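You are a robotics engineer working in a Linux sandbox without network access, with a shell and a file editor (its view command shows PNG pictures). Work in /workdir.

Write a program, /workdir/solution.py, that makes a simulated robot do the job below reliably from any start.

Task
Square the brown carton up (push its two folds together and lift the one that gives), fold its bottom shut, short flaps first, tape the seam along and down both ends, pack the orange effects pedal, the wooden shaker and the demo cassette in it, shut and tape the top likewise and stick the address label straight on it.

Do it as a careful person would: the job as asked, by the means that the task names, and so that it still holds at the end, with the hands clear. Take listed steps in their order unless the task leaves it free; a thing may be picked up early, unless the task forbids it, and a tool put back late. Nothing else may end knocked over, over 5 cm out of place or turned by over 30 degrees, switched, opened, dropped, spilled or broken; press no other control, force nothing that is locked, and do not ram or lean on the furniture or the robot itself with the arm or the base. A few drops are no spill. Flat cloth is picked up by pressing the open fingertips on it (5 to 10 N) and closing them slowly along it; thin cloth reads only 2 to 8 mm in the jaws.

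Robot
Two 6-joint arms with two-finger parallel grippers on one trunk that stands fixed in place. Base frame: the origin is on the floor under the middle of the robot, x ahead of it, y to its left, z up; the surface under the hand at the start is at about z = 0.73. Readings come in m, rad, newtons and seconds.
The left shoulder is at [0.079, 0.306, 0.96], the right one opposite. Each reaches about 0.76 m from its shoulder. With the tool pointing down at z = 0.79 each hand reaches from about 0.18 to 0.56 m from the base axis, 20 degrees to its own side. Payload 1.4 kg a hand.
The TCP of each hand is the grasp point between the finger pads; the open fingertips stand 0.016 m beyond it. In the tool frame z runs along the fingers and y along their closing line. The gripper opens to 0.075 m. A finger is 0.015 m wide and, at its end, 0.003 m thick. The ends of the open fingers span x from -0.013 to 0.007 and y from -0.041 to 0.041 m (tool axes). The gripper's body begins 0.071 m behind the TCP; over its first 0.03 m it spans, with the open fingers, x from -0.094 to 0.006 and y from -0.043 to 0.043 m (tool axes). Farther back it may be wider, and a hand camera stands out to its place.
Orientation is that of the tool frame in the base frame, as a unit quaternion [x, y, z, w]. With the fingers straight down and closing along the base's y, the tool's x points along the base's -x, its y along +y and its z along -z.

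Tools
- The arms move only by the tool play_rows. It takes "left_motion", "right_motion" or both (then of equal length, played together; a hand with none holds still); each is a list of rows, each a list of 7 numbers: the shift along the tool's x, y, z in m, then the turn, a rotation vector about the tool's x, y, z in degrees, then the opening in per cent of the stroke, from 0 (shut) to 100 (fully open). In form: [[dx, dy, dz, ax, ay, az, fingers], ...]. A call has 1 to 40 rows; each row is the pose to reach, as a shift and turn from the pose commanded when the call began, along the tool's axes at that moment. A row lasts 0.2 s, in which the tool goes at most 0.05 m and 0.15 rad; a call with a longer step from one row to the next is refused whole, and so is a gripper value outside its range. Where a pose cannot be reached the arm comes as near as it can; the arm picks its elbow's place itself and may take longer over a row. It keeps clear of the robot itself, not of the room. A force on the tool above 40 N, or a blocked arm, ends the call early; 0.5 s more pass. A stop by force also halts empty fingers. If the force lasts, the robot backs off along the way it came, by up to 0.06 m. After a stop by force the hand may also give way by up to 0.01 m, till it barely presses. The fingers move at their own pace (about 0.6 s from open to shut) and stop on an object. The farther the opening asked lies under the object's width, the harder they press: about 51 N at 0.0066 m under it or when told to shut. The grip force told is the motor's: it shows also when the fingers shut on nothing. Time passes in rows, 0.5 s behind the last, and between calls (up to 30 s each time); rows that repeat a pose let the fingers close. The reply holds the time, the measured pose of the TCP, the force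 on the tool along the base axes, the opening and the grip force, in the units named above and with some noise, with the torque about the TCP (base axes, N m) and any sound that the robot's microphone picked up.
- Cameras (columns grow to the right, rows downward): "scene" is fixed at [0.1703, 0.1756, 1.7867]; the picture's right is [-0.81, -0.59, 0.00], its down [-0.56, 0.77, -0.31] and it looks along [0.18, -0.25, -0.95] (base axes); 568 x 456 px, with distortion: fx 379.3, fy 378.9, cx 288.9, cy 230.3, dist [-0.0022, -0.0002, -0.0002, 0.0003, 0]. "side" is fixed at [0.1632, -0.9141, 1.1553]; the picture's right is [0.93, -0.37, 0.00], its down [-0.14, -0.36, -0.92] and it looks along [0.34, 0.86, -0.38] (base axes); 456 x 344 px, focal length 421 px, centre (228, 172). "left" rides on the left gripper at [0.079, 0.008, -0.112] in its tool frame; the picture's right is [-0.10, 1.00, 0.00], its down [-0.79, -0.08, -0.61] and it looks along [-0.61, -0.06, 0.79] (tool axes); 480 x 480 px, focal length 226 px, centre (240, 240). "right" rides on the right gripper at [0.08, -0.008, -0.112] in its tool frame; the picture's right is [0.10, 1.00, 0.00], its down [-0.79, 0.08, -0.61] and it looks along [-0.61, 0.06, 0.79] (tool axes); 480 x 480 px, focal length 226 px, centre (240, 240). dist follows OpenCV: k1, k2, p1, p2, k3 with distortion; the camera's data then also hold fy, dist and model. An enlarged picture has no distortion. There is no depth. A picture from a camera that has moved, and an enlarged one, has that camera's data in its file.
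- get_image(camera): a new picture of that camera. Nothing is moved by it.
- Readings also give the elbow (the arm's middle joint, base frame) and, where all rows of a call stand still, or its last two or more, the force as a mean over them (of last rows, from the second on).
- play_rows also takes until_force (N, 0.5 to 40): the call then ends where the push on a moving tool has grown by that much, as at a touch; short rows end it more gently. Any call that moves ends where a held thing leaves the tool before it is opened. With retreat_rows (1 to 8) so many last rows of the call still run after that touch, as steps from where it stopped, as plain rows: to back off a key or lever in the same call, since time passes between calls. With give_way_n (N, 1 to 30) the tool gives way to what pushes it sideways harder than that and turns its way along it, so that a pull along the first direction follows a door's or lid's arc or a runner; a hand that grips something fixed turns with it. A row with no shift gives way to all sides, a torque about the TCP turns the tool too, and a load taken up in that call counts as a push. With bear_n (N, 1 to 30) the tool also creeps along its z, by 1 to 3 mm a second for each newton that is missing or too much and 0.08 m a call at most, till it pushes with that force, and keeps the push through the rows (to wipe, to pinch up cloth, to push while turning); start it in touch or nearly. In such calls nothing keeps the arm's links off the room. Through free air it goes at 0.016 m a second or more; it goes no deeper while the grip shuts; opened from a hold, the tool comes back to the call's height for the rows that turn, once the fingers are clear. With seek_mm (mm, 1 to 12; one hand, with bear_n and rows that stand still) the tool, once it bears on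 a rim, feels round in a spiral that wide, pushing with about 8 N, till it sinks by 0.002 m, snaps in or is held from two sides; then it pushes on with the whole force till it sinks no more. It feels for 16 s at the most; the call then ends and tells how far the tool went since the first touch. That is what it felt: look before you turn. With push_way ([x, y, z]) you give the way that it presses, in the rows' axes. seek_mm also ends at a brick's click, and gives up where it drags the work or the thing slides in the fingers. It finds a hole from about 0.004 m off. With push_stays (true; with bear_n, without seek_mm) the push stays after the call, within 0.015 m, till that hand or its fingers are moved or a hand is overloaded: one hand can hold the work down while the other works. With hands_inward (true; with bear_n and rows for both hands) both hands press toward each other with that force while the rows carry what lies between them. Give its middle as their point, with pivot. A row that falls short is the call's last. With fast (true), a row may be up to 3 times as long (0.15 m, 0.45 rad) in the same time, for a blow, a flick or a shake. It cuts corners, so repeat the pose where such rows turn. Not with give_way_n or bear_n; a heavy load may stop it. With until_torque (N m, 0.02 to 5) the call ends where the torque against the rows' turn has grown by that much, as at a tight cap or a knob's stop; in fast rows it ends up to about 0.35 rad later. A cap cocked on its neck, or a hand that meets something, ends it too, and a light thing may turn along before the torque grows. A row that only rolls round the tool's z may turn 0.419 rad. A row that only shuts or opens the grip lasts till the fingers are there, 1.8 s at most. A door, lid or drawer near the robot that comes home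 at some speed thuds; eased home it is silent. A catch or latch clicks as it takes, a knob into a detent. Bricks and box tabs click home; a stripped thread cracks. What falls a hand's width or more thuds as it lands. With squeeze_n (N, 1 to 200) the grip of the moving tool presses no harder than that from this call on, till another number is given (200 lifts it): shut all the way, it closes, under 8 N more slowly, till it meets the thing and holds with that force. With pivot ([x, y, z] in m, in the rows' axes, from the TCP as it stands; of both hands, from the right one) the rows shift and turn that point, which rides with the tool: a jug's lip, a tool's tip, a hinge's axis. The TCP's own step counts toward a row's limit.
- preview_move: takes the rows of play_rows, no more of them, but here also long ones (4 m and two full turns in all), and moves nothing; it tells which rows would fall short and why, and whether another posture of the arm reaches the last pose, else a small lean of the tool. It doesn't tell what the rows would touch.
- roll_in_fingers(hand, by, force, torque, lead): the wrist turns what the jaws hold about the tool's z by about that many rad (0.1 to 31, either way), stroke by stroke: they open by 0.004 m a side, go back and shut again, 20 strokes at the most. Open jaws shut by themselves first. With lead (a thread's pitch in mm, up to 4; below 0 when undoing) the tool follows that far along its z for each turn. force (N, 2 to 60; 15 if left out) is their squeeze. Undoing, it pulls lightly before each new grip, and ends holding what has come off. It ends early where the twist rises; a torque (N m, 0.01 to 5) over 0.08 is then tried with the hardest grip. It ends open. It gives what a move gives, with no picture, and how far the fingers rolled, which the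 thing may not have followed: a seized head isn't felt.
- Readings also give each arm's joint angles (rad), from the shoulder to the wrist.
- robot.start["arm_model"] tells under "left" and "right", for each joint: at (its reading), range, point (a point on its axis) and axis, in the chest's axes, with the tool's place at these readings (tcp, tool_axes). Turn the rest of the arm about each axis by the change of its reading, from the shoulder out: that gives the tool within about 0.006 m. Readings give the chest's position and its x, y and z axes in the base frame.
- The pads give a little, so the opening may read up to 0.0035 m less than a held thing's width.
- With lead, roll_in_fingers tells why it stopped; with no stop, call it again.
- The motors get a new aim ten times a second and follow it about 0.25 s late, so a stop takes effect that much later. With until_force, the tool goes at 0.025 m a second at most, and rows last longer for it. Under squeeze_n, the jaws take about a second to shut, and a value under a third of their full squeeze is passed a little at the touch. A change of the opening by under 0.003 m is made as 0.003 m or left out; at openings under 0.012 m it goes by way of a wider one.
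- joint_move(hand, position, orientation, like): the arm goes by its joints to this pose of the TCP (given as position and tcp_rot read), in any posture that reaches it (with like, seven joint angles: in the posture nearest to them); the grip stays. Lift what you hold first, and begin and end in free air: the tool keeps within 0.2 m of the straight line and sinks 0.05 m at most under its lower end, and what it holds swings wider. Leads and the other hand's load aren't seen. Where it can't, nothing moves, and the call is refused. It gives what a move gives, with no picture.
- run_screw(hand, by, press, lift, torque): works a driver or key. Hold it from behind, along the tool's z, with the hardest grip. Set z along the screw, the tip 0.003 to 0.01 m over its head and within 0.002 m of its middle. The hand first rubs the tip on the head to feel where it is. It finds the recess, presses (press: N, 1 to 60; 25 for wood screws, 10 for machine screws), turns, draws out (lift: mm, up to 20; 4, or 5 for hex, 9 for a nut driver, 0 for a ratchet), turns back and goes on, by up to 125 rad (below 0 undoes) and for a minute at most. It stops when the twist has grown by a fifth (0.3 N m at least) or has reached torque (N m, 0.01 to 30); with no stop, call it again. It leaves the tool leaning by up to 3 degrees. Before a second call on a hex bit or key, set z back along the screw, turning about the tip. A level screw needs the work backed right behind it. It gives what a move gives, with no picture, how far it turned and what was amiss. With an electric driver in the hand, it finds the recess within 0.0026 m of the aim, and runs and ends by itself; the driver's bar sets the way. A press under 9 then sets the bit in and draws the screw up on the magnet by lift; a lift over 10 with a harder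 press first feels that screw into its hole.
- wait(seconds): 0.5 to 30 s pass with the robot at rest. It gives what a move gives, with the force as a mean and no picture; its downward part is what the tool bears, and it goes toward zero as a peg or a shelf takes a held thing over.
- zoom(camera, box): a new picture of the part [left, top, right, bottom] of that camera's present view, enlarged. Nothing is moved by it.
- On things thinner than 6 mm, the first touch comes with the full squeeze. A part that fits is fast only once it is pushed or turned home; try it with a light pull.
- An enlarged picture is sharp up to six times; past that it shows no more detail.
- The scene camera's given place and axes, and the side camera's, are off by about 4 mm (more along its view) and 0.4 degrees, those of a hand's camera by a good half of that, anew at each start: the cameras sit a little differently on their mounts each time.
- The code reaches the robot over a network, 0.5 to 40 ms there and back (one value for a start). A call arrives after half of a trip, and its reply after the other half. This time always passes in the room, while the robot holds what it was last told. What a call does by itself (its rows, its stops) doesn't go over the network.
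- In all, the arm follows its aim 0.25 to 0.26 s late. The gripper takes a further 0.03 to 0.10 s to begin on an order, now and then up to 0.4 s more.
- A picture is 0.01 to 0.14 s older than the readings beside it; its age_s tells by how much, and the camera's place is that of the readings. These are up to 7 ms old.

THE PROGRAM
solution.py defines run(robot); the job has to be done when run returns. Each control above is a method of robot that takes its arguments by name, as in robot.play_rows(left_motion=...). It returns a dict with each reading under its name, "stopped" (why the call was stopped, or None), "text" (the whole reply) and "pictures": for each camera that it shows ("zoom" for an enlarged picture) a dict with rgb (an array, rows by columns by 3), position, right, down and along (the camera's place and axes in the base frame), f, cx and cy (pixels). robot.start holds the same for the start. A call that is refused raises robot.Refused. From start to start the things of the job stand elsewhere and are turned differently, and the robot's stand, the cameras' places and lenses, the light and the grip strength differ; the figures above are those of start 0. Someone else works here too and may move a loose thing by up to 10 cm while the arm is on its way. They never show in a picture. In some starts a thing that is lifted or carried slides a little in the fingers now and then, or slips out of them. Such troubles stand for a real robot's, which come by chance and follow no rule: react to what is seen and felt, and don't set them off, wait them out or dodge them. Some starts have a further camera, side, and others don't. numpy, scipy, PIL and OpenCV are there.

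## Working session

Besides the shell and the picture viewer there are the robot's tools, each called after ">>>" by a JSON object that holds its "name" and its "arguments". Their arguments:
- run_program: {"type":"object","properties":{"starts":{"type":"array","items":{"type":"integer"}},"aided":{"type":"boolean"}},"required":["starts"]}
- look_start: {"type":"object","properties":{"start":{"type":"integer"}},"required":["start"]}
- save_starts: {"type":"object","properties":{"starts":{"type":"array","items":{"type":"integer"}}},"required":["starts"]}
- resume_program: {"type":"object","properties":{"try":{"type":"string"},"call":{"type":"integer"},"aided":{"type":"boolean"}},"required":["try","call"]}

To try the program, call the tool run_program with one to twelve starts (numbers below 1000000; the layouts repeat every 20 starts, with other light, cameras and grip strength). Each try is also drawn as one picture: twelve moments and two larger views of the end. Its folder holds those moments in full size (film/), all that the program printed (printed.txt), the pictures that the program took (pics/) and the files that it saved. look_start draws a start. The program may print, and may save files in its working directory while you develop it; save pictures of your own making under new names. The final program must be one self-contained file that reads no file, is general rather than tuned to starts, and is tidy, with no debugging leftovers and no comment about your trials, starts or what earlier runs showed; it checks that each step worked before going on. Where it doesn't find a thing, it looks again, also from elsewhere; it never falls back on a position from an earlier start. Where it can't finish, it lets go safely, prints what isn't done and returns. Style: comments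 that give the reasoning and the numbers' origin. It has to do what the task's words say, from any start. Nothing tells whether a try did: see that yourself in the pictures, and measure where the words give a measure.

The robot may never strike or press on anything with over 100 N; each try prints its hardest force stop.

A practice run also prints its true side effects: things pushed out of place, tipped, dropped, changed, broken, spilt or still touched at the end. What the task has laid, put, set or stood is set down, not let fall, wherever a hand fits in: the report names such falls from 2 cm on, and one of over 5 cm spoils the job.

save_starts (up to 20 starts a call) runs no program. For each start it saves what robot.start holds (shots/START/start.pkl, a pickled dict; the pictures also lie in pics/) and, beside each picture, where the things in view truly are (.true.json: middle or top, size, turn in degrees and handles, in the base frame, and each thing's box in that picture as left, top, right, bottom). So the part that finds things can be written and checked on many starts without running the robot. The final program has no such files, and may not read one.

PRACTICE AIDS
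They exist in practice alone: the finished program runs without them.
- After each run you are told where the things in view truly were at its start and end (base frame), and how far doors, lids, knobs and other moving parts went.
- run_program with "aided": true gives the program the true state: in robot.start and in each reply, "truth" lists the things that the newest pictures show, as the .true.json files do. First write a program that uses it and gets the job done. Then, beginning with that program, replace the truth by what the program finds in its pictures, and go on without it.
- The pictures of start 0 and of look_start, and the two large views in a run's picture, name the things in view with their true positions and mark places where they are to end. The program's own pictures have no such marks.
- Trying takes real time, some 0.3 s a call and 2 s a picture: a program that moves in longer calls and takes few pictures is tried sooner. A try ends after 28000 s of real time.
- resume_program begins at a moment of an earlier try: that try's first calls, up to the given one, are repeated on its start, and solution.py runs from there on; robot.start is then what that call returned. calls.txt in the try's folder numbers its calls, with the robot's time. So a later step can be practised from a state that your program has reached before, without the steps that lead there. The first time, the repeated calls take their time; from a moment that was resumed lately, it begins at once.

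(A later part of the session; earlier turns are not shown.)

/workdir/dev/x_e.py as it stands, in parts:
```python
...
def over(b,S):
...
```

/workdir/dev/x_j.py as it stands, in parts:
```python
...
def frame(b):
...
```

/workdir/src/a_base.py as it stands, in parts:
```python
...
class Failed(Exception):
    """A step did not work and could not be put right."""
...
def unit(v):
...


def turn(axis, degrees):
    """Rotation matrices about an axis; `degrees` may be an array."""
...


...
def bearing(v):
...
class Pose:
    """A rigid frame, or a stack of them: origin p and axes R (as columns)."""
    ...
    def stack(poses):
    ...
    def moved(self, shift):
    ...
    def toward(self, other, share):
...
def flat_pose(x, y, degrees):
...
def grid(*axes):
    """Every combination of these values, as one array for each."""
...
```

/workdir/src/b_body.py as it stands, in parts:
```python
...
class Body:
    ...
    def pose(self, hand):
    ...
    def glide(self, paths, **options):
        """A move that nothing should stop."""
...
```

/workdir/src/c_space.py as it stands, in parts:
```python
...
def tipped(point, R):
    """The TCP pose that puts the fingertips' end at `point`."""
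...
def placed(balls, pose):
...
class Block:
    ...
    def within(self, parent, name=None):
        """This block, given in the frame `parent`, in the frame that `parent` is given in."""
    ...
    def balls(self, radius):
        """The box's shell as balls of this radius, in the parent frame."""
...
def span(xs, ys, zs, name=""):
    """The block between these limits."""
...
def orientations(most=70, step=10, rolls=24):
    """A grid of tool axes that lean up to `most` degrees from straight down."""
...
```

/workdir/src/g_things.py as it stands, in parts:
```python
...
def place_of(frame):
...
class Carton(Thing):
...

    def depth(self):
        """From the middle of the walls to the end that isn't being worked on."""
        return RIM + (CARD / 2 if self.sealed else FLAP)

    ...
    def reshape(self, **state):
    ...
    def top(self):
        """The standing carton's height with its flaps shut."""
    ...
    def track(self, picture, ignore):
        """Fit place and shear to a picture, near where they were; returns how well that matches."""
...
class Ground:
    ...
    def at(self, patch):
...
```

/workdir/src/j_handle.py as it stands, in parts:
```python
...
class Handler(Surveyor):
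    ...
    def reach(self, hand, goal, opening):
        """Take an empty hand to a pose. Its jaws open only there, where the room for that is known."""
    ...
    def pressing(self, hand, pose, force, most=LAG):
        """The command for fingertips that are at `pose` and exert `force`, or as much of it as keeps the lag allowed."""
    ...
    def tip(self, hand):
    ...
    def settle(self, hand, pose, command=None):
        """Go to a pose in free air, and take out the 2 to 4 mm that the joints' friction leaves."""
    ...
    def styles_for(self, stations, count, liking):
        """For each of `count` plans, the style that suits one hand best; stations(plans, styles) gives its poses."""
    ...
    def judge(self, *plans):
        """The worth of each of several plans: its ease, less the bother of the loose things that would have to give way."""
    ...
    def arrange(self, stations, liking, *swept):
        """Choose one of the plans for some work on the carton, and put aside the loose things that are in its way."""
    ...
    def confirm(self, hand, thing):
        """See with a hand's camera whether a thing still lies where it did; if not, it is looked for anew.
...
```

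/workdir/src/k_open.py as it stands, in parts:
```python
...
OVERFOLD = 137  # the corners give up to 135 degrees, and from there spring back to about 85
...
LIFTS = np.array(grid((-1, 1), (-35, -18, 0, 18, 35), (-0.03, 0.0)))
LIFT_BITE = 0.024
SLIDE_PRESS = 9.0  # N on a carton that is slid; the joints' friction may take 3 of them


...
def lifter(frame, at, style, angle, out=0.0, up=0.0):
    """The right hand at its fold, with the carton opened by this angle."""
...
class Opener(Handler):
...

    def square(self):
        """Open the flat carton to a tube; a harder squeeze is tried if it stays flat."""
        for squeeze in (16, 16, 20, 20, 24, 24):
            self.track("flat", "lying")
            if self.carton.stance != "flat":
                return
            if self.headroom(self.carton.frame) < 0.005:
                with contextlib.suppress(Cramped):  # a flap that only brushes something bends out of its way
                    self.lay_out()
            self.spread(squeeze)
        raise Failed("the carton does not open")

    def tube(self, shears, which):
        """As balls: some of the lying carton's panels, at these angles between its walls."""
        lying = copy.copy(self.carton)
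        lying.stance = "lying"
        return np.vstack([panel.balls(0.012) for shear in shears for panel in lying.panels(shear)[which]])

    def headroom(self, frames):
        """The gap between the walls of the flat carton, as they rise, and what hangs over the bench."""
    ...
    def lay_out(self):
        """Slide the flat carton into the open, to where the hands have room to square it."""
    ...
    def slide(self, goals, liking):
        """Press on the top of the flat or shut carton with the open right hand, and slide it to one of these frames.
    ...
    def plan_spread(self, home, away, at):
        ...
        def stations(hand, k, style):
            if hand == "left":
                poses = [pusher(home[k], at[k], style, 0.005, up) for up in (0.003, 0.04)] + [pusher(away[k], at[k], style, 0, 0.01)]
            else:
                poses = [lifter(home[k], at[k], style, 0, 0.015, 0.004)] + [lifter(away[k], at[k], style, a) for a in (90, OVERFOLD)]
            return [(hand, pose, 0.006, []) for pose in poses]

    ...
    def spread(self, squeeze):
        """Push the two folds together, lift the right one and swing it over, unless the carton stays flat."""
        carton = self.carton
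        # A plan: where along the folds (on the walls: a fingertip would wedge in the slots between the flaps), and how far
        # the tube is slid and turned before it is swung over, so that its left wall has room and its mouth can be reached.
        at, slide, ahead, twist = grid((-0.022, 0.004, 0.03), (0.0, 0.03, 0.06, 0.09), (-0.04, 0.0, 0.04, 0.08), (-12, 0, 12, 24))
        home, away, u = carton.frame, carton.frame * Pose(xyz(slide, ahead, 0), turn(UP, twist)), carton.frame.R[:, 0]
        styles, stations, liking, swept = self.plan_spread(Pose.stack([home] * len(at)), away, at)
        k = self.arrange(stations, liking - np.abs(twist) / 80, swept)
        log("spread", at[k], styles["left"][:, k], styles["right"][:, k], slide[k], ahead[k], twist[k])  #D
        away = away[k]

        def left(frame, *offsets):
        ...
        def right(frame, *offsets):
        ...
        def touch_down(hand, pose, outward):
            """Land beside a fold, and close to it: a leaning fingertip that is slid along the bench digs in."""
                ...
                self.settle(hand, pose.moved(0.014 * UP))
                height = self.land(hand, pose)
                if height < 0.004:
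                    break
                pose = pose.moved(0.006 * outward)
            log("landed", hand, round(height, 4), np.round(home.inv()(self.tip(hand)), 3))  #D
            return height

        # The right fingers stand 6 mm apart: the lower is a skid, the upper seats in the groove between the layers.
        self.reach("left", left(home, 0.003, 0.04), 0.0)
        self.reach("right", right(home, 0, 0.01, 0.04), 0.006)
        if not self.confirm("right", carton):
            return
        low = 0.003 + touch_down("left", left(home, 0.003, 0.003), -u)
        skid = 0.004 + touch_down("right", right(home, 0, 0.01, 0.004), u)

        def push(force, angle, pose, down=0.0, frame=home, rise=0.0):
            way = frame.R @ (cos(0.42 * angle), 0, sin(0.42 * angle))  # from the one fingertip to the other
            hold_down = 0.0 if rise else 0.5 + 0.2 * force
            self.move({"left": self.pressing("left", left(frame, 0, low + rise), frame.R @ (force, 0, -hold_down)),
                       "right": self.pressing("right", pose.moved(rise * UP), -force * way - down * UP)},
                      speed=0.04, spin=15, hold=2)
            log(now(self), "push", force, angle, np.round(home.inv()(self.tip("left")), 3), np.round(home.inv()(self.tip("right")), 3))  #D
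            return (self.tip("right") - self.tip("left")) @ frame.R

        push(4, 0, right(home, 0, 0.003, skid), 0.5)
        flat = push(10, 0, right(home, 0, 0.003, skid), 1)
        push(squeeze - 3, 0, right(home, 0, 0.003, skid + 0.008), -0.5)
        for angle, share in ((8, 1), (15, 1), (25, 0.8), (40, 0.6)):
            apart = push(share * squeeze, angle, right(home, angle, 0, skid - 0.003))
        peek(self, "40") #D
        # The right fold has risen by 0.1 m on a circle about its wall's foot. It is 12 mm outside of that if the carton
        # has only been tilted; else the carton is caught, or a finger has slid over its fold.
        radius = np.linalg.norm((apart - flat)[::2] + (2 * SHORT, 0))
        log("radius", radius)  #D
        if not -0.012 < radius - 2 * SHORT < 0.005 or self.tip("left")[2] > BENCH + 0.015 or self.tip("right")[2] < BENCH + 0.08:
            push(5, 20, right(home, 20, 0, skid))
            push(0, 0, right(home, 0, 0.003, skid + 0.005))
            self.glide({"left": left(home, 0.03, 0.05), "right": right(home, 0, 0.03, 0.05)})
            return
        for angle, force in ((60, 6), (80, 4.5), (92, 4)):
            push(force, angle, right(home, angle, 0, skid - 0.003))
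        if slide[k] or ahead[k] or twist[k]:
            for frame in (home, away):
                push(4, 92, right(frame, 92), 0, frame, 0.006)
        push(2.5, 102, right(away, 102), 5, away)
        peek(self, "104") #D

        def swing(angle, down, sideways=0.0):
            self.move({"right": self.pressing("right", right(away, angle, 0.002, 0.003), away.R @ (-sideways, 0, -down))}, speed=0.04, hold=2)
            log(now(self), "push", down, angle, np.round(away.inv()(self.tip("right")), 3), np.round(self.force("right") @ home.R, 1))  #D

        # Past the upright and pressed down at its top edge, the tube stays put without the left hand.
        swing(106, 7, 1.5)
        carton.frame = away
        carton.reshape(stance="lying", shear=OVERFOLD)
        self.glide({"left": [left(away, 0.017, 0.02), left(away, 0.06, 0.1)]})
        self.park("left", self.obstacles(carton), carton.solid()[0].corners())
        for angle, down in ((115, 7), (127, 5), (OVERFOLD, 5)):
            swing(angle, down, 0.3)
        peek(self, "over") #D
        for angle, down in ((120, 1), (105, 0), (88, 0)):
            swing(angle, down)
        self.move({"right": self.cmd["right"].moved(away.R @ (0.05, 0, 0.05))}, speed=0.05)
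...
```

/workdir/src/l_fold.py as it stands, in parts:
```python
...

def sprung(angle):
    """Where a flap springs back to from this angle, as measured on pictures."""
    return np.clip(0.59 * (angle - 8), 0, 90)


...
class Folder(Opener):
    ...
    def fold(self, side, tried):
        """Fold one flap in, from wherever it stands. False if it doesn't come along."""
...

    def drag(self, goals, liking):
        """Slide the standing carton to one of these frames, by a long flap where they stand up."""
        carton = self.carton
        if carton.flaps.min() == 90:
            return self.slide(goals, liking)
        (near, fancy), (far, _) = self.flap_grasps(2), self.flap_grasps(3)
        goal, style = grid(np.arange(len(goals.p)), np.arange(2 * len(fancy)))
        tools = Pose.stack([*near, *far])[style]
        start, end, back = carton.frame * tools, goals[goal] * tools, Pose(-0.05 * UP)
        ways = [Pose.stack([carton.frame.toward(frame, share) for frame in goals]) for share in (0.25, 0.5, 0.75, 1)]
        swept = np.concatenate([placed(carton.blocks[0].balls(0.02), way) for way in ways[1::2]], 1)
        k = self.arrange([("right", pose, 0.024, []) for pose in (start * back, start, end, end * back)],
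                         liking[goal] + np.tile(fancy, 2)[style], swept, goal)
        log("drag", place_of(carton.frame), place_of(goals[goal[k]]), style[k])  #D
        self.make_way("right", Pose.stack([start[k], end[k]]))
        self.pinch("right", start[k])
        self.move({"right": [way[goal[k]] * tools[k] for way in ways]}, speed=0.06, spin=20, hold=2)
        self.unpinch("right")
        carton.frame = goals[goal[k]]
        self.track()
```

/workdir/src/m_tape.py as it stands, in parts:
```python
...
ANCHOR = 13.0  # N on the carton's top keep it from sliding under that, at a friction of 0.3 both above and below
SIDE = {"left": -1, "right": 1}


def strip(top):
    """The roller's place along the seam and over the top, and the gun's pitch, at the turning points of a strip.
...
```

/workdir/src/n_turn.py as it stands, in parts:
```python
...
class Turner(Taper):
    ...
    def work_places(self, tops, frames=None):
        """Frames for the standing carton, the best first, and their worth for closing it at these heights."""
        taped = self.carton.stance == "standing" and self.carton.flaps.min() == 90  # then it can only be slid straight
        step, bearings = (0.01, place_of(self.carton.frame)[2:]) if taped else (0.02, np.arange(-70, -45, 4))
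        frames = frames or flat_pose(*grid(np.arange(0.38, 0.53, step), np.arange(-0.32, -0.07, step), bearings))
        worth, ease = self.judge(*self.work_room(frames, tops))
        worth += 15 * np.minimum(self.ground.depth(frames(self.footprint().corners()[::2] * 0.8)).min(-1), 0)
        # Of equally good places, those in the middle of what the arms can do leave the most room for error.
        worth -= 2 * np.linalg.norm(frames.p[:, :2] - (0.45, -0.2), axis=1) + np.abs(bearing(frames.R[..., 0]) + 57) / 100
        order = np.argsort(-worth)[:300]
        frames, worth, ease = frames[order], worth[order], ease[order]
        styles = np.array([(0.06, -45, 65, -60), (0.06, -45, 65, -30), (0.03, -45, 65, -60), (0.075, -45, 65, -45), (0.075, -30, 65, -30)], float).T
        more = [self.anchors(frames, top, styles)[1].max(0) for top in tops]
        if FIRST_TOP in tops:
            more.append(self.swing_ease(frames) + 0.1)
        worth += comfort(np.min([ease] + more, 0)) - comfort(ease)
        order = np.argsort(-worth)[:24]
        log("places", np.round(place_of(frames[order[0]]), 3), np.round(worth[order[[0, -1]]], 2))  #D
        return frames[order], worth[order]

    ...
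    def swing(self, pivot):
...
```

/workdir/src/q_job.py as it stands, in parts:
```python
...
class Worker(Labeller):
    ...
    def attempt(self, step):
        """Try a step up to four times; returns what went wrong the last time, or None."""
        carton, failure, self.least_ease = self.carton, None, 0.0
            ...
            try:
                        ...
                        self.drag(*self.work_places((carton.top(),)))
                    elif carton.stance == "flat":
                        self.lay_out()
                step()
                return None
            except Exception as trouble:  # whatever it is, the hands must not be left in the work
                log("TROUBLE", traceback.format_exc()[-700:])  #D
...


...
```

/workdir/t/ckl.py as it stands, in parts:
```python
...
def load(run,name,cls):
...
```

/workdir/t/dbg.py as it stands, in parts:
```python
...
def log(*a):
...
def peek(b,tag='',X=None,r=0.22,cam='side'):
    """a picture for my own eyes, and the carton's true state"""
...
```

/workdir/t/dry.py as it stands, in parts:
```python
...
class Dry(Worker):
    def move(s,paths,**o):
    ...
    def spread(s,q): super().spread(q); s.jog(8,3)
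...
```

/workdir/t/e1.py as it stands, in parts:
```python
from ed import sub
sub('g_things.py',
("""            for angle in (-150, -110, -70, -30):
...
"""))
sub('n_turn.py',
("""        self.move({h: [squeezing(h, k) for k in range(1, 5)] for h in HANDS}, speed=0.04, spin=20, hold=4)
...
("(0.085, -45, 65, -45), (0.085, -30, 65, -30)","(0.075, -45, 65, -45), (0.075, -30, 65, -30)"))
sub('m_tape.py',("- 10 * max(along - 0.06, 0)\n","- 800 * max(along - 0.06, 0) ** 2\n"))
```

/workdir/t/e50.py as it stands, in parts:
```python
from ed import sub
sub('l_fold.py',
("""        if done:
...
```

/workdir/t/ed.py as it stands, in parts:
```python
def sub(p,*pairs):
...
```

```bash
cd /workdir; grep -v "^  File\|^    \|^Traceback" runs/108_start36/log.txt | cut -c1-190 | sed -n 1,90p; cat t/dbg.py | head -80
```

```text
errors eff [ 1. -1.] -0.6 sha [ 2. -0.] 0.3 cas [-0.  1.] 0.9 lab [1. 0.] -0.4 tap [0. 3.] -0.4
MARK survey call 68 t=80 real 76 MB 203
places [  0.38  -0.24 -66.  ] [-0.54 -3.57]
[69 t=80] track 0.99 [  0.293  -0.271 -58.415] 88 [0. 0. 0. 0.] | true th=-819  [0.292, -0.272, 0.732] -58 0 
arrange 190 0.25 -1.01 [0.51, 1.0, 0.45, 0.43, 1.0, 1.0]
shift tape gun right 2.73 [ 0.3703 -0.578   9.6022] [  0.24  -0.6  -90.  ]
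confirm tape gun 0.82 [ 5.3 -2.3 -0.6]
[78 t=112] taken tape gun right 0.0218 [ 0.26 -0.   -0.97]
shift cassette right 3.91 [ 0.5109 -0.1915 82.8716] [ 0.3   0.08 60.  ]
confirm cassette 0.83 [ 3.3  8.3 -1.9]
[95 t=139] taken cassette right 0.0164 [ 0.26 -0.   -0.97]
arrange 3 0.26 1.01 [0.4, 0.4, 0.32, 0.31]
drag [  0.2925  -0.271  -58.415 ] [  0.3325  -0.271  -58.415 ] 0 15
[109 t=167] peek slid 0.0000 [-2.  2. -1.] [-3.3 -0.6  7.9] th=2  [0.331, -0.265, 0.732] -60 0
[112 t=172] track 0.99 [  0.332  -0.264 -60.095] 88 [0. 0. 0. 0.] | true th=2  [0.331, -0.265, 0.732] -60 0 
arrange 185 0.22 0.86 [0.24, 0.24, 0.36, 0.43, 1.0, 1.0]
spread 0.03 [ 1.  -0.1  1. ] [ 0.7  1.3 -1. ] 0.09 0.04 0
confirm carton 0.04 [-2.6  2.6  1. ]
[119 t=201] track 0.99 [  0.332  -0.264 -60.174] 88 [0. 0. 0. 0.] | true th=-819  [0.331, -0.265, 0.732] -60 0 
[120 t=201] track 0.99 [  0.332  -0.264 -60.188] 88 [0. 0. 0. 0.] | true th=-819  [0.331, -0.265, 0.732] -60 0 
arrange 164 0.25 1.0 [0.25, 0.25, 0.35, 0.43, 1.0, 1.0]
spread 0.03 [ 1.  -0.1  1. ] [ 0.7  1.3 -1. ] 0.06 0.0 -12
landed left -0.0023 [-0.108  0.029  0.001]
landed right 0.003 [0.266 0.03  0.007]
[131 t=227] push 4 0 [-0.106  0.029  0.002] [0.263 0.03  0.008]
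[132 t=229] push 10 0 [-0.105  0.028  0.003] [0.261 0.03  0.008]
[133 t=230] push 13 0 [-0.105  0.029  0.003] [0.26  0.031 0.012]
[134 t=232] push 16 8 [-0.105  0.03   0.004] [0.257 0.028 0.018]
[135 t=233] push 16 15 [-0.105  0.03   0.004] [0.256 0.026 0.034]
[136 t=235] push 12.8 25 [-0.105  0.029  0.003] [0.254 0.027 0.058]
[137 t=236] push 9.6 40 [-0.106  0.03   0.003] [0.247 0.03  0.095]
[138 t=236] peek 40 th=2  [0.332, -0.262, 0.757] -62 14
radius 0.16547469694181505
[139 t=239] push 5 20 [-0.107  0.03   0.002] [0.257 0.03  0.055]
[140 t=242] push 0 0 [-0.108  0.029  0.001] [0.264 0.03  0.01 ]
[144 t=251] track 0.99 [  0.335  -0.263 -61.503] 88 [0. 0. 0. 0.] | true th=-819  [0.334, -0.264, 0.732] -61 0 
arrange 116 0.32 1.06 [0.32, 0.32, 0.45, 0.41, 1.0, 1.0]
spread 0.004 [ 1.  -0.5  1. ] [ 0.7  0.9 -1. ] 0.09 0.0 -12
confirm carton 0.52 [-0.4  1.5  0.5]
landed left -0.0013 [-0.11   0.004  0.002]
landed right 0.0016 [0.265 0.004 0.006]
[156 t=277] push 4 0 [-0.108  0.005  0.003] [0.262 0.004 0.007]
[157 t=279] push 10 0 [-0.107  0.006  0.004] [0.26  0.004 0.007]
[158 t=280]   !! ['right hand out of reach, approached as far as the arm can: row 4 (row 4: joint 4 at its end (1 is at the shoulder); short by 0.007 m and 0.035 rad)']
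[158 t=280] push 17 0 [-0.106  0.007  0.005] [0.258 0.004 0.007]
[159 t=281] push 20 8 [-0.106  0.006  0.005] [ 0.257 -0.001  0.011]
[160 t=283] push 20 15 [-0.106  0.006  0.005] [ 0.257 -0.001  0.024]
[161 t=284] push 16.0 25 [-0.106  0.007  0.005] [ 0.254 -0.004  0.047]
[162 t=286] push 12.0 40 [-0.106  0.007  0.004] [ 0.249 -0.001  0.08 ]
[163 t=286] peek 40 th=2  [0.336, -0.261, 0.753] -64 12
radius 0.159568234416635
[164 t=289] push 5 20 [-0.108  0.006  0.003] [0.258 0.002 0.048]
[165 t=291] push 0 0 [-0.109  0.004  0.002] [0.27  0.005 0.007]
[168 t=297] track 0.99 [  0.339  -0.263 -62.97 ] 88 [0. 0. 0. 0.] | true th=2  [0.338, -0.263, 0.732] -63 0 
arrange 117 0.36 1.09 [0.59, 0.59, 0.36, 0.54, 0.59, 1.0]
spread 0.004 [ 1.  -0.5  1. ] [ 0.7  0.9 -1. ] 0.09 0.0 0
resync right 0.024 0.08
confirm carton 0.51 [-1.7  3.2  0.9]
landed left -0.0012 [-0.111  0.004  0.002]
landed right 0.002 [0.268 0.003 0.006]
[179 t=320] push 4 0 [-0.107  0.005  0.004] [0.263 0.004 0.008]
[180 t=322] push 10 0 [-0.106  0.005  0.005] [0.261 0.004 0.008]
[181 t=323]   !! ['right hand out of reach, approached as far as the arm can: row 5 (row 5: joint 4 at its end (1 is at the shoulder); short by 0.008 m and 0.035 rad)']
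[181 t=323] push 17 0 [-0.105  0.006  0.005] [0.259 0.004 0.013]
[182 t=324] push 20 8 [-0.105  0.005  0.006] [0.258 0.001 0.016]
[183 t=326] push 20 15 [-0.105  0.005  0.006] [0.255 0.001 0.032]
[184 t=327] push 16.0 25 [-0.105  0.005  0.006] [ 0.248 -0.     0.057]
[185 t=329] push 12.0 40 [-0.106  0.007  0.005] [ 0.228 -0.001  0.094]
[186 t=329] peek 40 th=38  [0.338, -0.265, 0.732] -64 0
radius 0.1489476588757915
[187 t=331] push 6 60 [-0.107  0.007  0.003] [0.186 0.001 0.132]
[188 t=333] push 4.5 80 [-0.108  0.006  0.003] [0.117 0.002 0.151]
[189 t=335] push 4 92 [-0.108  0.006  0.003] [0.084 0.001 0.149]
[190 t=336] push 4 92 [-0.107  0.006  0.004] [0.084 0.001 0.149]
[191 t=340] push 4 92 [-0.013  0.007  0.012] [0.176 0.    0.15 ]
[192 t=341] push 2.5 102 [-0.017  0.006  0.003] [ 0.169 -0.006  0.12 ]
[193 t=341] peek 104 th=109  [0.379, -0.348, 0.732] -65 0
[194 t=343] push 7 106 [ 0.078 -0.005  0.12 ] [ 3.5 -0.1  1.6]
[197 t=351] push 7 115 [ 0.053 -0.006  0.105] [ 1.1  1.  -0.2]
[198 t=352] push 5 127 [ 0.024 -0.006  0.097] [ 0.5  0.9 -0.6]
[199 t=354] push 5 137 [ 0.005 -0.006  0.077] [0.8 0.2 0.9]
[200 t=354] peek over th=68  [0.325, -0.205, 0.732] -72 0
[201 t=357] push 1 120 [0.035 0.003 0.119] [-0.2 -0.4  0.2]
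[202 t=358] push 0 105 [0.069 0.003 0.141] [-1.4 -0.3  0. ]
[203 t=361] push 0 88 [0.113 0.003 0.146] [-0.8 -0.4  0. ]
[204 t=362]   !! ['right hand out of reach, approached as far as the arm can: row 6 (row 6: joint 4 at its end (1 is at the shoulder); short by 0.006 m and 0.0 rad)']
[205 t=362] track 0.99 [  0.325  -0.197 -71.618] 54 [0. 0. 0. 0.] | true th=57  [0.325, -0.204, 0.732] -71 0 err [-0.  7. -0.] -0.6
MARK square call 206 t=364 real 292 MB 258
places [  0.38  -0.24 -66.  ] [ 0.26 -2.77]
arrange 149 -0.39 -1.56 [-0.02, 0.06, 0.99, 0.41, -0.12, -0.39]
import pickle, os, json, glob, types, traceback, time
from h_survey import *
from PIL import Image
np.set_printoptions(precision=4,suppress=True,linewidth=200)
_log=None
def log(*a):
    global _log
    if _log is None: _log=open('log.txt','a')
    print(*a,file=_log); _log.flush()
import builtins; builtins.log=log
OFF=[0]; TRUTH={}; SHOTS=[]
def now(b): return f"[{OFF[0]+b.robot._n-1} t={b.state['t']:.0f}]"
def st(b,h,tag=''):
    P=b.pose(h); e=P.p-b.cmd[h].p
    log(now(b),f"{tag} {h}: tip",np.round(P(0,0,TIP)*1000).astype(int),'lag',np.round(e*1000).astype(int),'F',b.force(h),'w',b.width(h))
def carton_truth(b):
    T=b.state.get('truth') or []
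    c=[t for t in T if t['name']=='brown carton']
    sh=lambda n:''.join(w[0] for w in n.split()[2:])
    A={sh(t['name']):t['now'] for t in T if 'now' in t and 'carton' in t['name']}
    th=A.get('lw',A.get('rw',180-A.get('bw',999)))
    return f'th={th:.0f} '+' '.join(f"{k}={A[k]:.0f}" for k in sorted(A,key=lambda k:k[::-1]) if k[-1]=='f' and abs(A[k])>1.5)+' '+' '.join(f"{t['centre']} {t['yaw']:.0f} {t['tilt']}" for t in c)
builtins.st=st; builtins.now=now; builtins.carton_truth=carton_truth
def peek(b,tag='',X=None,r=0.22,cam='side'):
    """a picture for my own eyes, and the carton's true state"""
    P=b.robot.start.get('pictures',{}) if not hasattr(b,'allcams') else b.allcams
    if cam not in P: cam='scene'
    X=b.things['carton'].middle() if X is None else X
    v=View(P[cam]); u=v.pixel(X); k=r*v.f[0]/v.pose.inv()(X)[2]
    try:
        r=b.call('zoom',camera=cam,box=np.clip([u[0]-k,u[1]-k*.8,u[0]+k,u[1]+k*.8],0,np.r_[v.size,v.size]).tolist())
        n=OFF[0]+b.robot._n-1; save(f'pk{n:03d}',r['pictures']['zoom']['rgb']); open('peeks.txt','a').write(f'{n:03d} {tag}\n')
    except b.robot.Refused as e: log('zoom refused')
    log(now(b),'peek',tag,carton_truth(b))
builtins.peek=peek
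_call=Body.call
def _spy(self,name,**a):
    r=_call(self,name,**a)
    for t in r.get('truth') or []: TRUTH[t['name']]=t
    if r.get('stopped'): log(now(self),"  !!",r['stopped'][:110])
    if name=='play_rows' and not r.get('stopped') and re.search('short|near as|clear of',r['text']): log(now(self),'  !!',[l[:200] for l in r['text'].split('\n') if re.search('short|near as|clear of',l)])
    H=[l for l in r.get('text','').split('\n') if 'sound' in l or 'microphone' in l]
    if H: log(now(self),'  !! heard:',H)
    return r
Body.call=_spy
_dev=Looker.develop
def _develop(self,camera,data):
    p=_dev(self,camera,data); self.last=p; return p
Looker.develop=_develop
def keep(name,obj): pickle.dump(obj,open(name+'.pkl','wb'))
def drawn(view,hulls,im=None,col=(255,0,255)):
    im=view.rgb.copy() if im is None else im
    for h in hulls: cv2.polylines(im,[cv2.convexHull((view.pixel(h).clip(-5e3,5e3)*16).round().astype(np.int32))],True,col,1,cv2.LINE_AA,4)
    return im
def save(name,rgb): Image.fromarray(np.ascontiguousarray(rgb)).save(name+'.png')
NAMES={'effects pedal':('orange effects pedal',90),'shaker':('wooden shaker',90),'cassette':('demo cassette',0),'label':('address label',90),'tape gun':('tape gun',0)}
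def errors(b):
    out=[]
    for k,(v,o) in NAMES.items():
        t=b.things[k]; x=[t for n,t in TRUTH.items() if v in n and 'centre' in t]
        if x and t.frame is not None: out.append(f"{k[:3]} {np.round((t.frame.p[:2]-x[0]['centre'][:2])*1000)} {wrap(bearing(t.frame.R[:,0])-x[0]['yaw']-o,180):.1f}")
    log('errors',*out)
def key(state): return '%.2f_%.4f_%.4f'%(state['t'],sum(state['left_position']),sum(state['right_position']))
def stages(robot,cls,steps):
    """steps: list of (name, function(b))"""
    done=None
    if robot.start['t']>0:
        num=lambda k: np.array([float(x) for x in k.split('_')])
        far=lambda f: np.abs((num(os.path.basename(f)[:-4])-num(key(robot.start)))*(1,300,300)).sum()
        f=min(glob.glob('/workdir/ck/*.pkl'),key=far); log('resume',f,key(robot.start))
        d,start,done,OFF[0]=pickle.load(open(f,'rb'))
        b=cls(types.SimpleNamespace(start=start)); d.pop("trunk"); d.pop("loose",0); b.__dict__.update(d); b.robot=robot
        if not all(hasattr(z,"name") and z.name!="work" for z in b.zone): b.zone=[]
        b.state.update({k:v for k,v in robot.start.items() if k!='pictures'})
    else:
        start=dict(robot.start); b=cls(robot); b.allcams=start['pictures']
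    names=[n for n,_ in steps]
    for name,s in steps[names.index(done)+1 if done else 0:]:
        t0=time.time()
        try: s(b)
```

View /workdir/runs/108_start36/film.png

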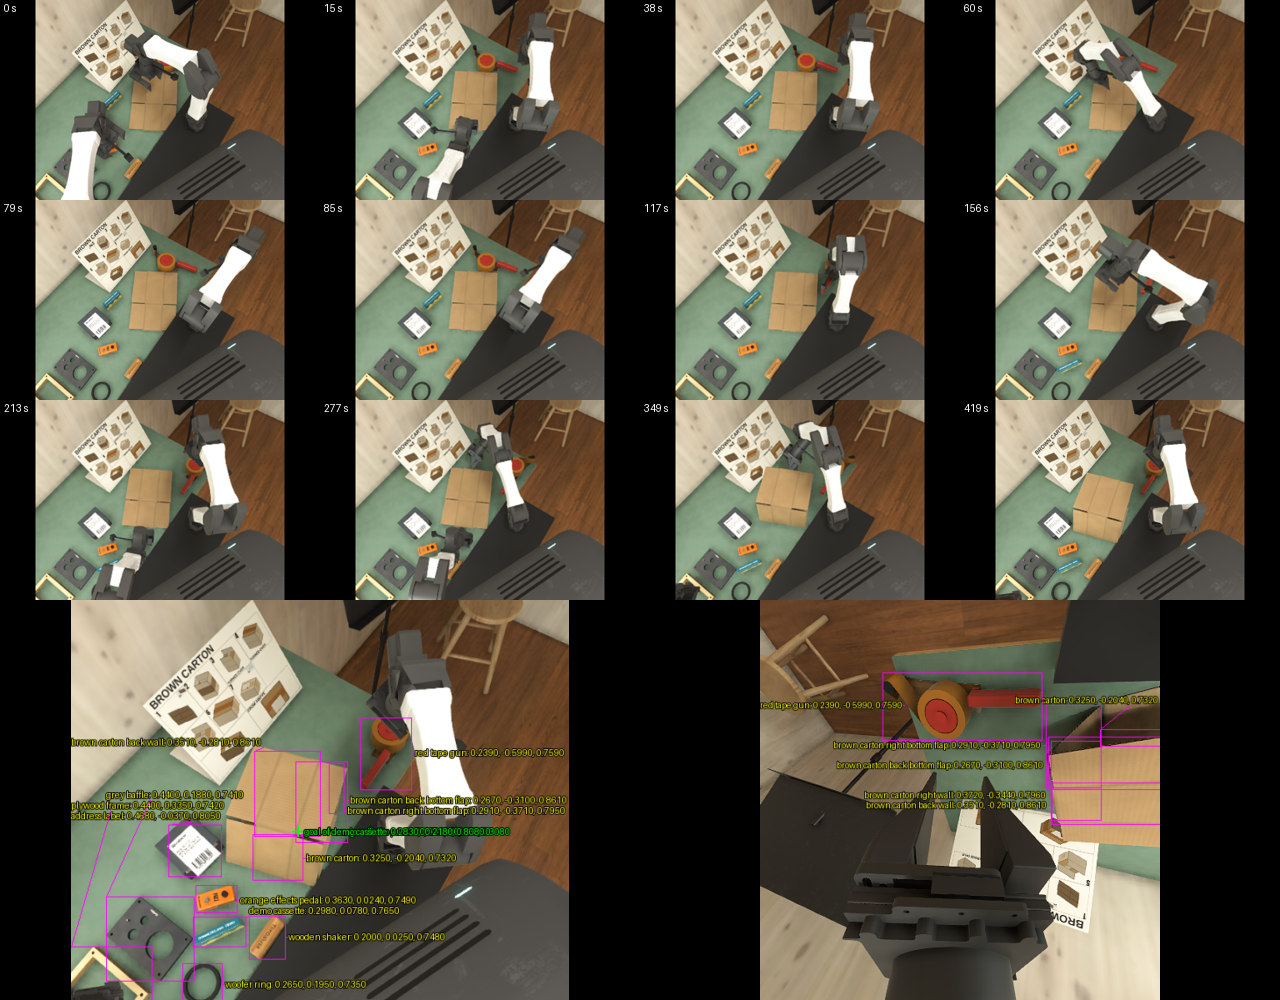

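```bash
cd /workdir; grep -h "push 2.5 102" runs/10[5-8]_*/log.txt | awk '{print $NF}' | tr -d ']' | sort -n | tr '\n' ' '; echo; grep -h "push 4 92" runs/10[7-8]_*/log.txt | awk '{print $NF}' | tr -d ']' | sort -n | tr '\n' ' '; grep -n "def travel" -A45 src/c_space.py; grep -n "def orientations" -A12 src/*.py; grep -n "def tipped" -A8 src/*.py;  grep -n "def by_tip" -A8 src/*.py
```

```text
   0.133 0.136 0.137 0.141 0.141 0.141 0.141 0.141 0.141 0.141 0.142 0.142 0.142 0.142 0.142 0.142 0.142 0.142 0.142 0.142 0.142 0.143 0.143 0.143 0.143 0.143 0.143 0.144 0.146 0.146 0.151 
                          0.148 0.148 0.148 0.148 0.149 0.149 0.149 0.149 0.149 0.149 0.149 0.149 0.149 0.151 0.151 0.151 0.151 0.151 0.151 0.151 0.151 0.151 0.151 0.151 0.151 0.152 0.152 0.152 0.152 0.152 0.152 0.152 0.152 0.152 0.152 0.152 0.152 0.152 0.152 0.153 0.153 0.153 0.153 0.154 218:    def travel(self, hand, goal, obstacles, speed=0.24):
219-        """Take a hand to a pose through free air, 3 cm clear of everything where its ends allow that."""
220-        arm, carried = self.arm[hand], self.carried(hand, max(self.width(hand), self.grip[hand]))
221-        obstacles = list(obstacles) + self.trunk + [self.other(hand)]
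222-        (start, _), (end, margin) = arm.solve(self.cmd[hand]), arm.solve(goal)
223-        if margin < -0.02:
224-            raise Failed(f"the {hand} arm does not reach its goal")
225-
226-        def room(q):
227-            return np.minimum(clearance(arm_balls(arm, q, carried), obstacles), self.body_gap(hand, q) + 0.01)
228-
229-        ends = np.array([start, end])
230-        tight = room(ends)
231-
232-        def between(a, b, step):
233-            return np.linspace(a, b, int(np.abs(b - a).max() / step) + 2)
234-
235-        for wanted in (0.03, 0.015, 0.006):
236-            def free(a, b):
237-                q = between(a, b, 0.05)
238-                away = np.abs(q[:, None] - ends).max(-1)
239-                need = np.minimum((tight - 0.003 + 0.06 * away).min(-1), wanted)
240-                return (room(q) >= need).all()
241-
242-            way = find_way(start, end, free, arm.low + 0.05, arm.high - 0.05, self.rng)
243-            if way:
244-                break
245-        else:
246-            raise Failed(f"no free way for the {hand} arm")
247-        fine = arm.chain(np.vstack([between(a, b, 0.01)[1:] for a, b in zip(way, way[1:])]))[0]
248-        poses = [self.cmd[hand]]
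249-        for k in range(1, len(fine.p)):
250-            far, angle = poses[-1].gap(fine[k])
251-            if far > 0.2 * speed or angle > 0.14:
252-                poses.append(fine[k - 1])
253-        self.glide({hand: poses[1:] + [goal]}, speed=0.25, spin=42)
src/c_space.py:124:def orientations(most=70, step=10, rolls=24):
src/c_space.py-125-    """A grid of tool axes that lean up to `most` degrees from straight down."""
src/c_space.py-126-    leans = [turn(heading(azimuth), lean) for lean in np.arange(0, most + 1, step)
src/c_space.py-127-             for azimuth in np.linspace(0, 360, max(1, round(360 * sin(lean) / step)), endpoint=False)]
src/c_space.py-128-    upright = aim(-UP, heading(np.arange(rolls) * 360 / rolls))
src/c_space.py-129-    return (np.array(leans)[:, None] @ upright).reshape(-1, 3, 3)
src/c_space.py-130-
src/c_space.py-131-
src/c_space.py-132-def find_way(start, goal, free, low, high, rng):
src/c_space.py-133-    """A list of joint angles from start to goal with `free` straight moves between them (two growing trees)."""
src/c_space.py-134-    if free(start, goal):
src/c_space.py-135-        return [start, goal]
src/c_space.py-136-    trees = [([start], [None]), ([goal], [None])]
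src/c_space.py:7:def tipped(point, R):
src/c_space.py-8-    """The TCP pose that puts the fingertips' end at `point`."""
src/c_space.py-9-    return Pose(point - TIP * R[..., 2], R)
src/c_space.py-10-
src/c_space.py-11-
src/c_space.py-12-def by_tip(point, along, camera_side):
src/c_space.py-13-    return tipped(point, aim(along, camera_side))
src/c_space.py-14-
src/c_space.py-15-
src/c_space.py:12:def by_tip(point, along, camera_side):
src/c_space.py-13-    return tipped(point, aim(along, camera_side))
src/c_space.py-14-
src/c_space.py-15-
src/c_space.py-16-def hand_balls(opening):
src/c_space.py-17-    """The gripper as balls (x, y, z, radius) in the tool frame, for an opening in m. The fingertips come first."""
src/c_space.py-18-    balls = []
src/c_space.py-19-    # A finger is a wedge: flat on the camera's side, widening toward -x, thickening outward.
src/c_space.py-20-    for back, width, thick in ((0.003, 0.010, 0.003), (0.012, 0.020, 0.005), (0.024, 0.031, 0.007),
```

```bash
cd /workdir/t; cat > e2.py <<'EOF'
from ed import sub
sub('k_open.py',
(('    def square(self):','    def tube('),
'''    def square(self):
        """Open the flat carton to a tube; a harder squeeze is tried if it stays flat."""
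        carton = self.carton
        for squeeze in (16, 16, 20, 20, 24, 24):
            self.track("flat", "lying")
            if carton.opened() > 70:
                return
            if not carton.opened() and self.headroom(carton.frame) < 0.005:
                with contextlib.suppress(Cramped):  # a flap that only brushes something bends out of its way
                    self.lay_out()
            try:
                self.spread(squeeze)
            except Cramped:
                if not carton.opened():
                    raise
                return  # half open, it can still be stood up, and is then trued
        raise Failed("the carton does not open")

'''),
("poses = [lifter(home[k], at[k], style, 0, 0.015, 0.004)] + [lifter(away[k], at[k], style, a) for a in (90, OVERFOLD)]",
 "poses = [lifter(home[k], at[k], style, self.carton.opened(), 0.015, 0.004)]\n                poses += [lifter(away[k], at[k], style, angle) for angle in (90, OVERFOLD)]"),
('''        """Push the two folds together, lift the right one and swing it over, unless the carton stays flat."""
        carton = self.carton
''','''        """Push the two folds together, lift the right one and swing it over. It is given up where that goes amiss."""
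        carton, opened = self.carton, self.carton.opened()
'''),
(("        # The right fingers stand 6 mm apart","        def push(force"),
'''        # The right fingers stand 6 mm apart: the lower is a skid, the upper seats in the groove between the layers.
        # A fold that is in the air already is taken between them.
        self.reach("left", left(home, 0.003, 0.04), 0.0)
        self.reach("right", right(home, opened, 0.01, 0.04), 0.016 if opened else 0.006)
        if not self.confirm("right", carton):
            return
        low = 0.003 + touch_down("left", left(home, 0.003, 0.003), -u)
        skid = 0.004 if opened else 0.004 + touch_down("right", right(home, 0, 0.01, 0.004), u)

'''),
(("        push(4, 0, right(home, 0, 0.003, skid), 0.5)","        if slide[k] or ahead[k]"),
'''        def back_off(frame, angle):
            self.glide({"left": left(frame, 0.03, 0.05), "right": right(frame, angle, 0.03, 0.05)})

        if opened:
            self.settle("right", right(home, opened, 0.008, 0.012))
            push(2, opened, right(home, opened), 1)
        else:
            push(4, 0, right(home, 0, 0.003, skid), 0.5)
            flat = push(10, 0, right(home, 0, 0.003, skid), 1)
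            push(squeeze - 3, 0, right(home, 0, 0.003, skid + 0.008), -0.5)
            for angle, share in ((8, 1), (15, 1), (25, 0.8), (40, 0.6)):
                apart = push(share * squeeze, angle, right(home, angle, 0, skid - 0.003))
            peek(self, "40") #D
            # The right fold has risen by 0.1 m on a circle about its wall's foot. It is 12 mm outside of that if the
            # carton has only been tilted; else the carton is caught, or a finger has slid over its fold.
            radius = np.linalg.norm((apart - flat)[::2] + (2 * SHORT, 0))
            log("radius", radius)  #D
            if not -0.012 < radius - 2 * SHORT < 0.005 or self.tip("left")[2] > BENCH + 0.015 or self.tip("right")[2] < BENCH + 0.08:
                push(5, 20, right(home, 20, 0, skid))
                push(0, 0, right(home, 0, 0.003, skid + 0.005))
                return back_off(home, 0)
        for angle, force in ((60, 6), (80, 4.5), (92, 4)):
            if angle > opened:
                push(force, angle, right(home, angle, 0, skid - 0.003))
'''),
('''        peek(self, "104") #D
''','''        peek(self, "104") #D
        carton.frame = away
        if self.tip("right")[2] < BENCH + SLIPPED:
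            push(0, 60, right(away, 60, 0.01), 0, away)
            carton.reshape(stance="lying", shear=55.0)
            return back_off(away, 55)
'''),
('''        swing(106, 7, 1.5)
        carton.frame = away
''','''        swing(106, 7, 1.5)
'''),
('''LIFT_BITE = 0.024
''','''LIFT_BITE = 0.024
SLIPPED = 0.128  # fingertips that bear on the upright tube's top edge are over 0.133 m high; lower ones have slid off it
'''))
sub('g_things.py',
('''    def depth(self):
''','''    def opened(self):
        return 0.0 if self.stance == "flat" else self.shear

    def depth(self):
'''))
sub('l_fold.py',
('''    def drag(self, goals, liking):
        """Slide the standing carton to one of these frames, by a long flap where they stand up."""
        carton = self.carton
        if carton.flaps.min() == 90:
            return self.slide(goals, liking)
''','''    def twist(self, goals, liking):
        """Turn the shut carton to one of these frames, with the hands pressed on opposite corners of its top."""
        carton, axes = self.carton, orientations(40)
        steps = [Pose.stack([carton.frame.toward(frame, share) for frame in goals]) for share in np.linspace(0, 1, 5)]
        between = span((-0.02, 0.02), (-0.3, 0.3), (0, 0.5))

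        def tool(hand, frame, style, rise=0.0):
            return tipped(frame(SIDE[hand] * 0.08, -SIDE[hand] * 0.04, carton.top() + rise), axes[style])

        def stations(hand, k, style):
            return [(hand, tool(hand, step[k], style, rise), 0.0, [between.within(steps[2][0] * Pose(R=turn(UP, -27)))])
                    for step in steps[::4] for rise in (0, 0.04)]

        styles = {h: self.styles_for(lambda k, i: stations(h, k, i), len(liking), -axes[:, 2, 2]) for h in HANDS}
        k = self.arrange([station for h in HANDS for station in stations(h, slice(None), styles[h])], liking,
                         np.concatenate([placed(carton.blocks[0].balls(0.02), step) for step in steps[2::2]], 1))
        log("twist", place_of(carton.frame), place_of(goals[k]), [np.round(axes[styles[h][k]][:, 2], 2) for h in HANDS])  #D
        ways = {h: [tool(h, step[k], styles[h][k]) for step in steps] for h in HANDS}
        for h in HANDS:
            self.reach(h, ways[h][0].moved(0.04 * UP), 0.0)
        # The bench holds against each hand with 0.3 of its load.
        drags = {h: 0.3 * unit(way[-1].p - way[0].p) for h, way in ways.items()}
        self.move({h: [way[0], self.pressing(h, way[0], -6 * UP)] + [self.pressing(h, pose, 6 * (drags[h] - UP)) for pose in way]
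                   for h, way in ways.items()}, speed=0.04, hold=3)
        peek(self, "twisted")  #D
        self.move({h: [self.pose(h), self.pose(h).moved(0.04 * UP)] for h in HANDS}, speed=0.07)
        carton.frame = goals[k]
        self.track()

    def drag(self, goals, liking):
        """Slide the standing carton to one of these frames, by a long flap where they stand up."""
        carton = self.carton
        if carton.flaps.min() == 90:
            straight = goals.R[:, :, 0] @ carton.frame.R[:, 0] > cos(1)
            return self.slide(goals[straight], liking[straight]) if straight[liking.argmax()] else self.twist(goals, liking)
'''))
sub('m_tape.py',('''SIDE = {"left": -1, "right": 1}
''',''))
sub('l_fold.py',('''

def sprung(angle):''','''SIDE = {"left": -1, "right": 1}


def sprung(angle):'''))
sub('n_turn.py',
(('        taped = self.carton.stance','        worth, ease = self.judge(*self.work_room'),
'''        taped, now = self.carton.stance == "standing" and self.carton.flaps.min() == 90, place_of(self.carton.frame)[2]
        if frames is None:
            places = grid(np.arange(0.38, 0.53, 0.02), np.arange(-0.32, -0.07, 0.02), np.arange(-70, -45, 4))
            if taped:
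                places = np.hstack([places, grid(np.arange(0.38, 0.53, 0.01), np.arange(-0.32, -0.07, 0.01), [now])])
            frames = flat_pose(*places)
'''),
('''        order = np.argsort(-worth)[:300]
''','''        worth -= 0.6 * taped * (np.abs(bearing(frames.R[..., 0]) - now) > 1)  # a taped carton is more easily slid than turned
        order = np.argsort(-worth)[:300]
'''))
sub('q_job.py',
('''                    elif carton.stance == "flat":
                        self.lay_out()
''','''                    elif carton.stance == "flat":
                        self.lay_out()
                    elif not carton.sealed:
                        self.spread(0)  # which also lays the tube where its mouth can be reached
'''))
EOF
python3 e2.py; sed -n 1,16p ../src/l_fold.py; grep -n "def grid" -A5 ../src/*.py; sed -n 80,100p dbg.py; cat dry.py | head -70; ls r*.py
```

```text
from k_open import *

# How far each flap is folded. A short one that springs back to under 82 degrees wedges the long ones, so the left one is
# tucked right in. The things in the carton leave the right one no room for that: it is held down instead.
FOLDS = (165, 133, 91, 91)
# The stages of a fold: the flap's angle, the tool's lean, how far from the hinge the fingertip is, and the push in N.
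# The creases give at 0.27 and 0.39 N m, as measured with the arm; the pushes are a little above what that takes.
SHORT_FOLD = ((0, 55, 0.051, 5), (12, 55, 0.051, 10), (25, 55, 0.051, 9.5), (40, 55, 0.051, 7), (55, 55, 0.051, 5.5),
              (72, 42, 0.048, 5.5), (87, 22, 0.048, 5.5), (100, 3, 0.048, 5.5))
LONG_FOLD = ((0, 55, 0.053, 7), (12, 55, 0.053, 13.5), (25, 55, 0.053, 11.5), (40, 52, 0.055, 8), (55, 45, 0.057, 7),
             (68, 28, 0.06, 8.5), (80, 12, 0.06, 7), (91, 0, 0.06, 9))
SIDE = {"left": -1, "right": 1}


def sprung(angle):
    """Where a flap springs back to from this angle, as measured on pictures."""
../src/a_base.py:138:def grid(*axes):
../src/a_base.py-139-    """Every combination of these values, as one array for each."""
../src/a_base.py-140-    return [values.ravel() for values in np.meshgrid(*map(np.atleast_1d, axes), indexing="ij")]
../src/a_base.py-141-
../src/a_base.py-142-
../src/a_base.py-143-class Kinematics:
        try: s(b)
        except Exception:
            log(traceback.format_exc()[-600:]); peek(b,'failed') if b.things['carton'].frame is not None else 0; return
        b.wait(0.5); n=OFF[0]+robot._n-1
        pickle.dump(({k:v for k,v in b.__dict__.items() if k not in('robot','last')},start,name,n),open(f'/workdir/ck/{key(b.state)}.pkl','wb'))
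        os.symlink(f'/workdir/ck/{key(b.state)}.pkl',f'ck_{name}.pkl') if 0 else open('marks.txt','a').write(f'{name} {n} {key(b.state)}\n')
        log(f'MARK {name} call {n} t={b.state["t"]:.0f} real {time.time()-t0:.0f} MB {__import__("resource").getrusage(0).ru_maxrss>>10}')
builtins.save=save; builtins.keep=keep
"""Planning-only run: python3 dry.py layout[:seed] ...   (V=1 for the whole log)"""
import os
os.environ['OPENBLAS_NUM_THREADS']=os.environ['OMP_NUM_THREADS']='1'
from ckl import *
import traceback, copy, resource
import q_job
from q_job import *
q_job.traceback=traceback
V=int(os.environ.get('V',0))
OUT=[]
def P(f): x=place_of(f); return f'({x[0]*1000:.0f},{x[1]*1000:.0f},{x[2]:.0f})'
def lg(*a):
    if V>1 or V and a[0] in('arrange','places','fold','spread','stand','anchor','holder','stow','label','swing'): print('    ',*a)
    if a[0]=='shift': OUT.append(f'{a[1][-6:]}:{a[2][0]}{a[3]}->({a[5][0]*1000:.0f},{a[5][1]*1000:.0f},{a[5][2]:.0f})')
    if a[0]=='TROUBLE': OUT.append('TROUBLE:'+a[1].strip().split('\n')[-1][-40:])
    if a[0]=='uncover': OUT.append(f'uncover{a[1]}/{a[2]}/{a[3]}')
    if a[0]=='spread': OUT.append(f'spread{a[4]},{a[5]},{a[6]}')
    if a[0]=='drag': OUT.append(f'drag->({a[2][0]*1000:.0f},{a[2][1]*1000:.0f},{a[2][2]:.0f})')
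    if a[0]=='arrange' and a[2]<0.2: OUT.append(f'[{sys._getframe(2).f_code.co_name} {a[2]}]')
    if a[0]=='anchor' and a[1][0]<0.1: OUT.append(f'[anchor {a[1][0]}]')
    if a[0]=='holder' and a[1]<0.2: OUT.append(f'[holder {a[1]}]')
    if a[0]=='stow' and a[4]<0.2: OUT.append(f'[stow {a[4]}]')
builtins.log=lg; builtins.carton_truth=lambda b:''
_push=Kinematics.pushing
class Dry(Worker):
    def move(s,paths,**o):
        paths={h:[getattr(p,'true',p) for p in (v if isinstance(v,(list,tuple)) else [v])] for h,v in paths.items()}
        return super().move(paths,**o)
    def force(s,h): return vec(0,0,5)
    def land(s,h,p): s.move({h:p}); return 0.0
    def allowed(s,p): return True
    def taped(s): s.tape_look=vec(2,0); return True
    def seam_contrast(s): return np.zeros((5,2))
    def labelled(s): return True
    def look(s,*a): return types.SimpleNamespace(view=types.SimpleNamespace(rgb=0))
    def hold_shut(s,top):
        try: super().hold_shut(top)
        except Failed as e:
            if 'held shut' not in str(e): raise
    def on_feeder(s): return False
    def jog(s,mm,deg):
        c=s.carton; c.frame=c.frame*Pose(np.r_[s.noise.normal(size=2)*mm/1000*s.nz,0],turn(UP,s.noise.normal()*deg*s.nz))
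    def spread(s,q): super().spread(q); s.jog(8,3)
    def stand_up(s,*a): super().stand_up(*a); s.jog(8,3)
    def fold(s,k,t): r=super().fold(k,t); s.jog(5,2); return r
    def tape(s): super().tape(); s.jog(8,3)
    def swing(s,p):
        super().swing(p); s.jog(8,2)
        if s.lie: s.carton.frame*=Pose((0,-0.11,0)); s.carton.reshape(stance='lying')
def pushing(self,pose,*loads):
    c=_push(self,pose,*loads); c.true=pose; return c
Kinematics.pushing=pushing
def state(n):
    run,ground,things=pickle.load(open(f'/workdir/st/{n}.pkl','rb'))
    b=load(run,'survey',Dry); b.ground,b.things,b.carton=ground,things,things['carton']; things['tape gun'].bother=1.2; ground.blocks.append(ground.beside()); return b
def why(b,hand,pose,opening,near):
    arm=b.arm[hand]; q,m=arm.solve(pose); balls=arm_balls(arm,q,b.carried(hand,opening))
    r={f"{o.name}.{i}:":float(clearance(balls,[o])/0.03) for i,o in enumerate(b.fixed()+b.trunk)}; r['core']=float(b.body_gap(hand,q)/0.03)
    r[f'joint{np.minimum(q-arm.low,arm.high-q).argmin()}']=float(m/0.35); r['near']=float(b.ease(hand,pose,[],[BENCH_TOP]+near,opening))+1e-6
    k=min(r,key=r.get); return f'{hand[0]}:{k}{r[k]:.2f}'
_arr=Handler.arrange
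def arr(s,stations,liking,*sw):
    worth,ease=s.judge(stations,*sw); k=int((worth+liking).argmax())
    if ease[k]<0.15: OUT.append('{'+' '.join(why(s,h,p[k],w,n) for h,p,w,n in stations)+('' if not sw else ' swept '+str(min((round(float(clearance(sw[0][sw[1][k] if sw[1:] else k],[o]))/0.03,2),o.name) for o in s.fixed()+s.trunk)))+'}')
    return _arr(s,stations,liking,*sw)
Handler.arrange=arr
_tv=Mover.travel
def tv(s,hand,goal,obstacles,speed=0.24):
    try: return _tv(s,hand,goal,obstacles,speed)
    except Failed:
r1.py
r10.py
r11.py
r2.py
r3.py
r4.py
r5.py
r6.py
r7.py
r8.py
r9.py
```

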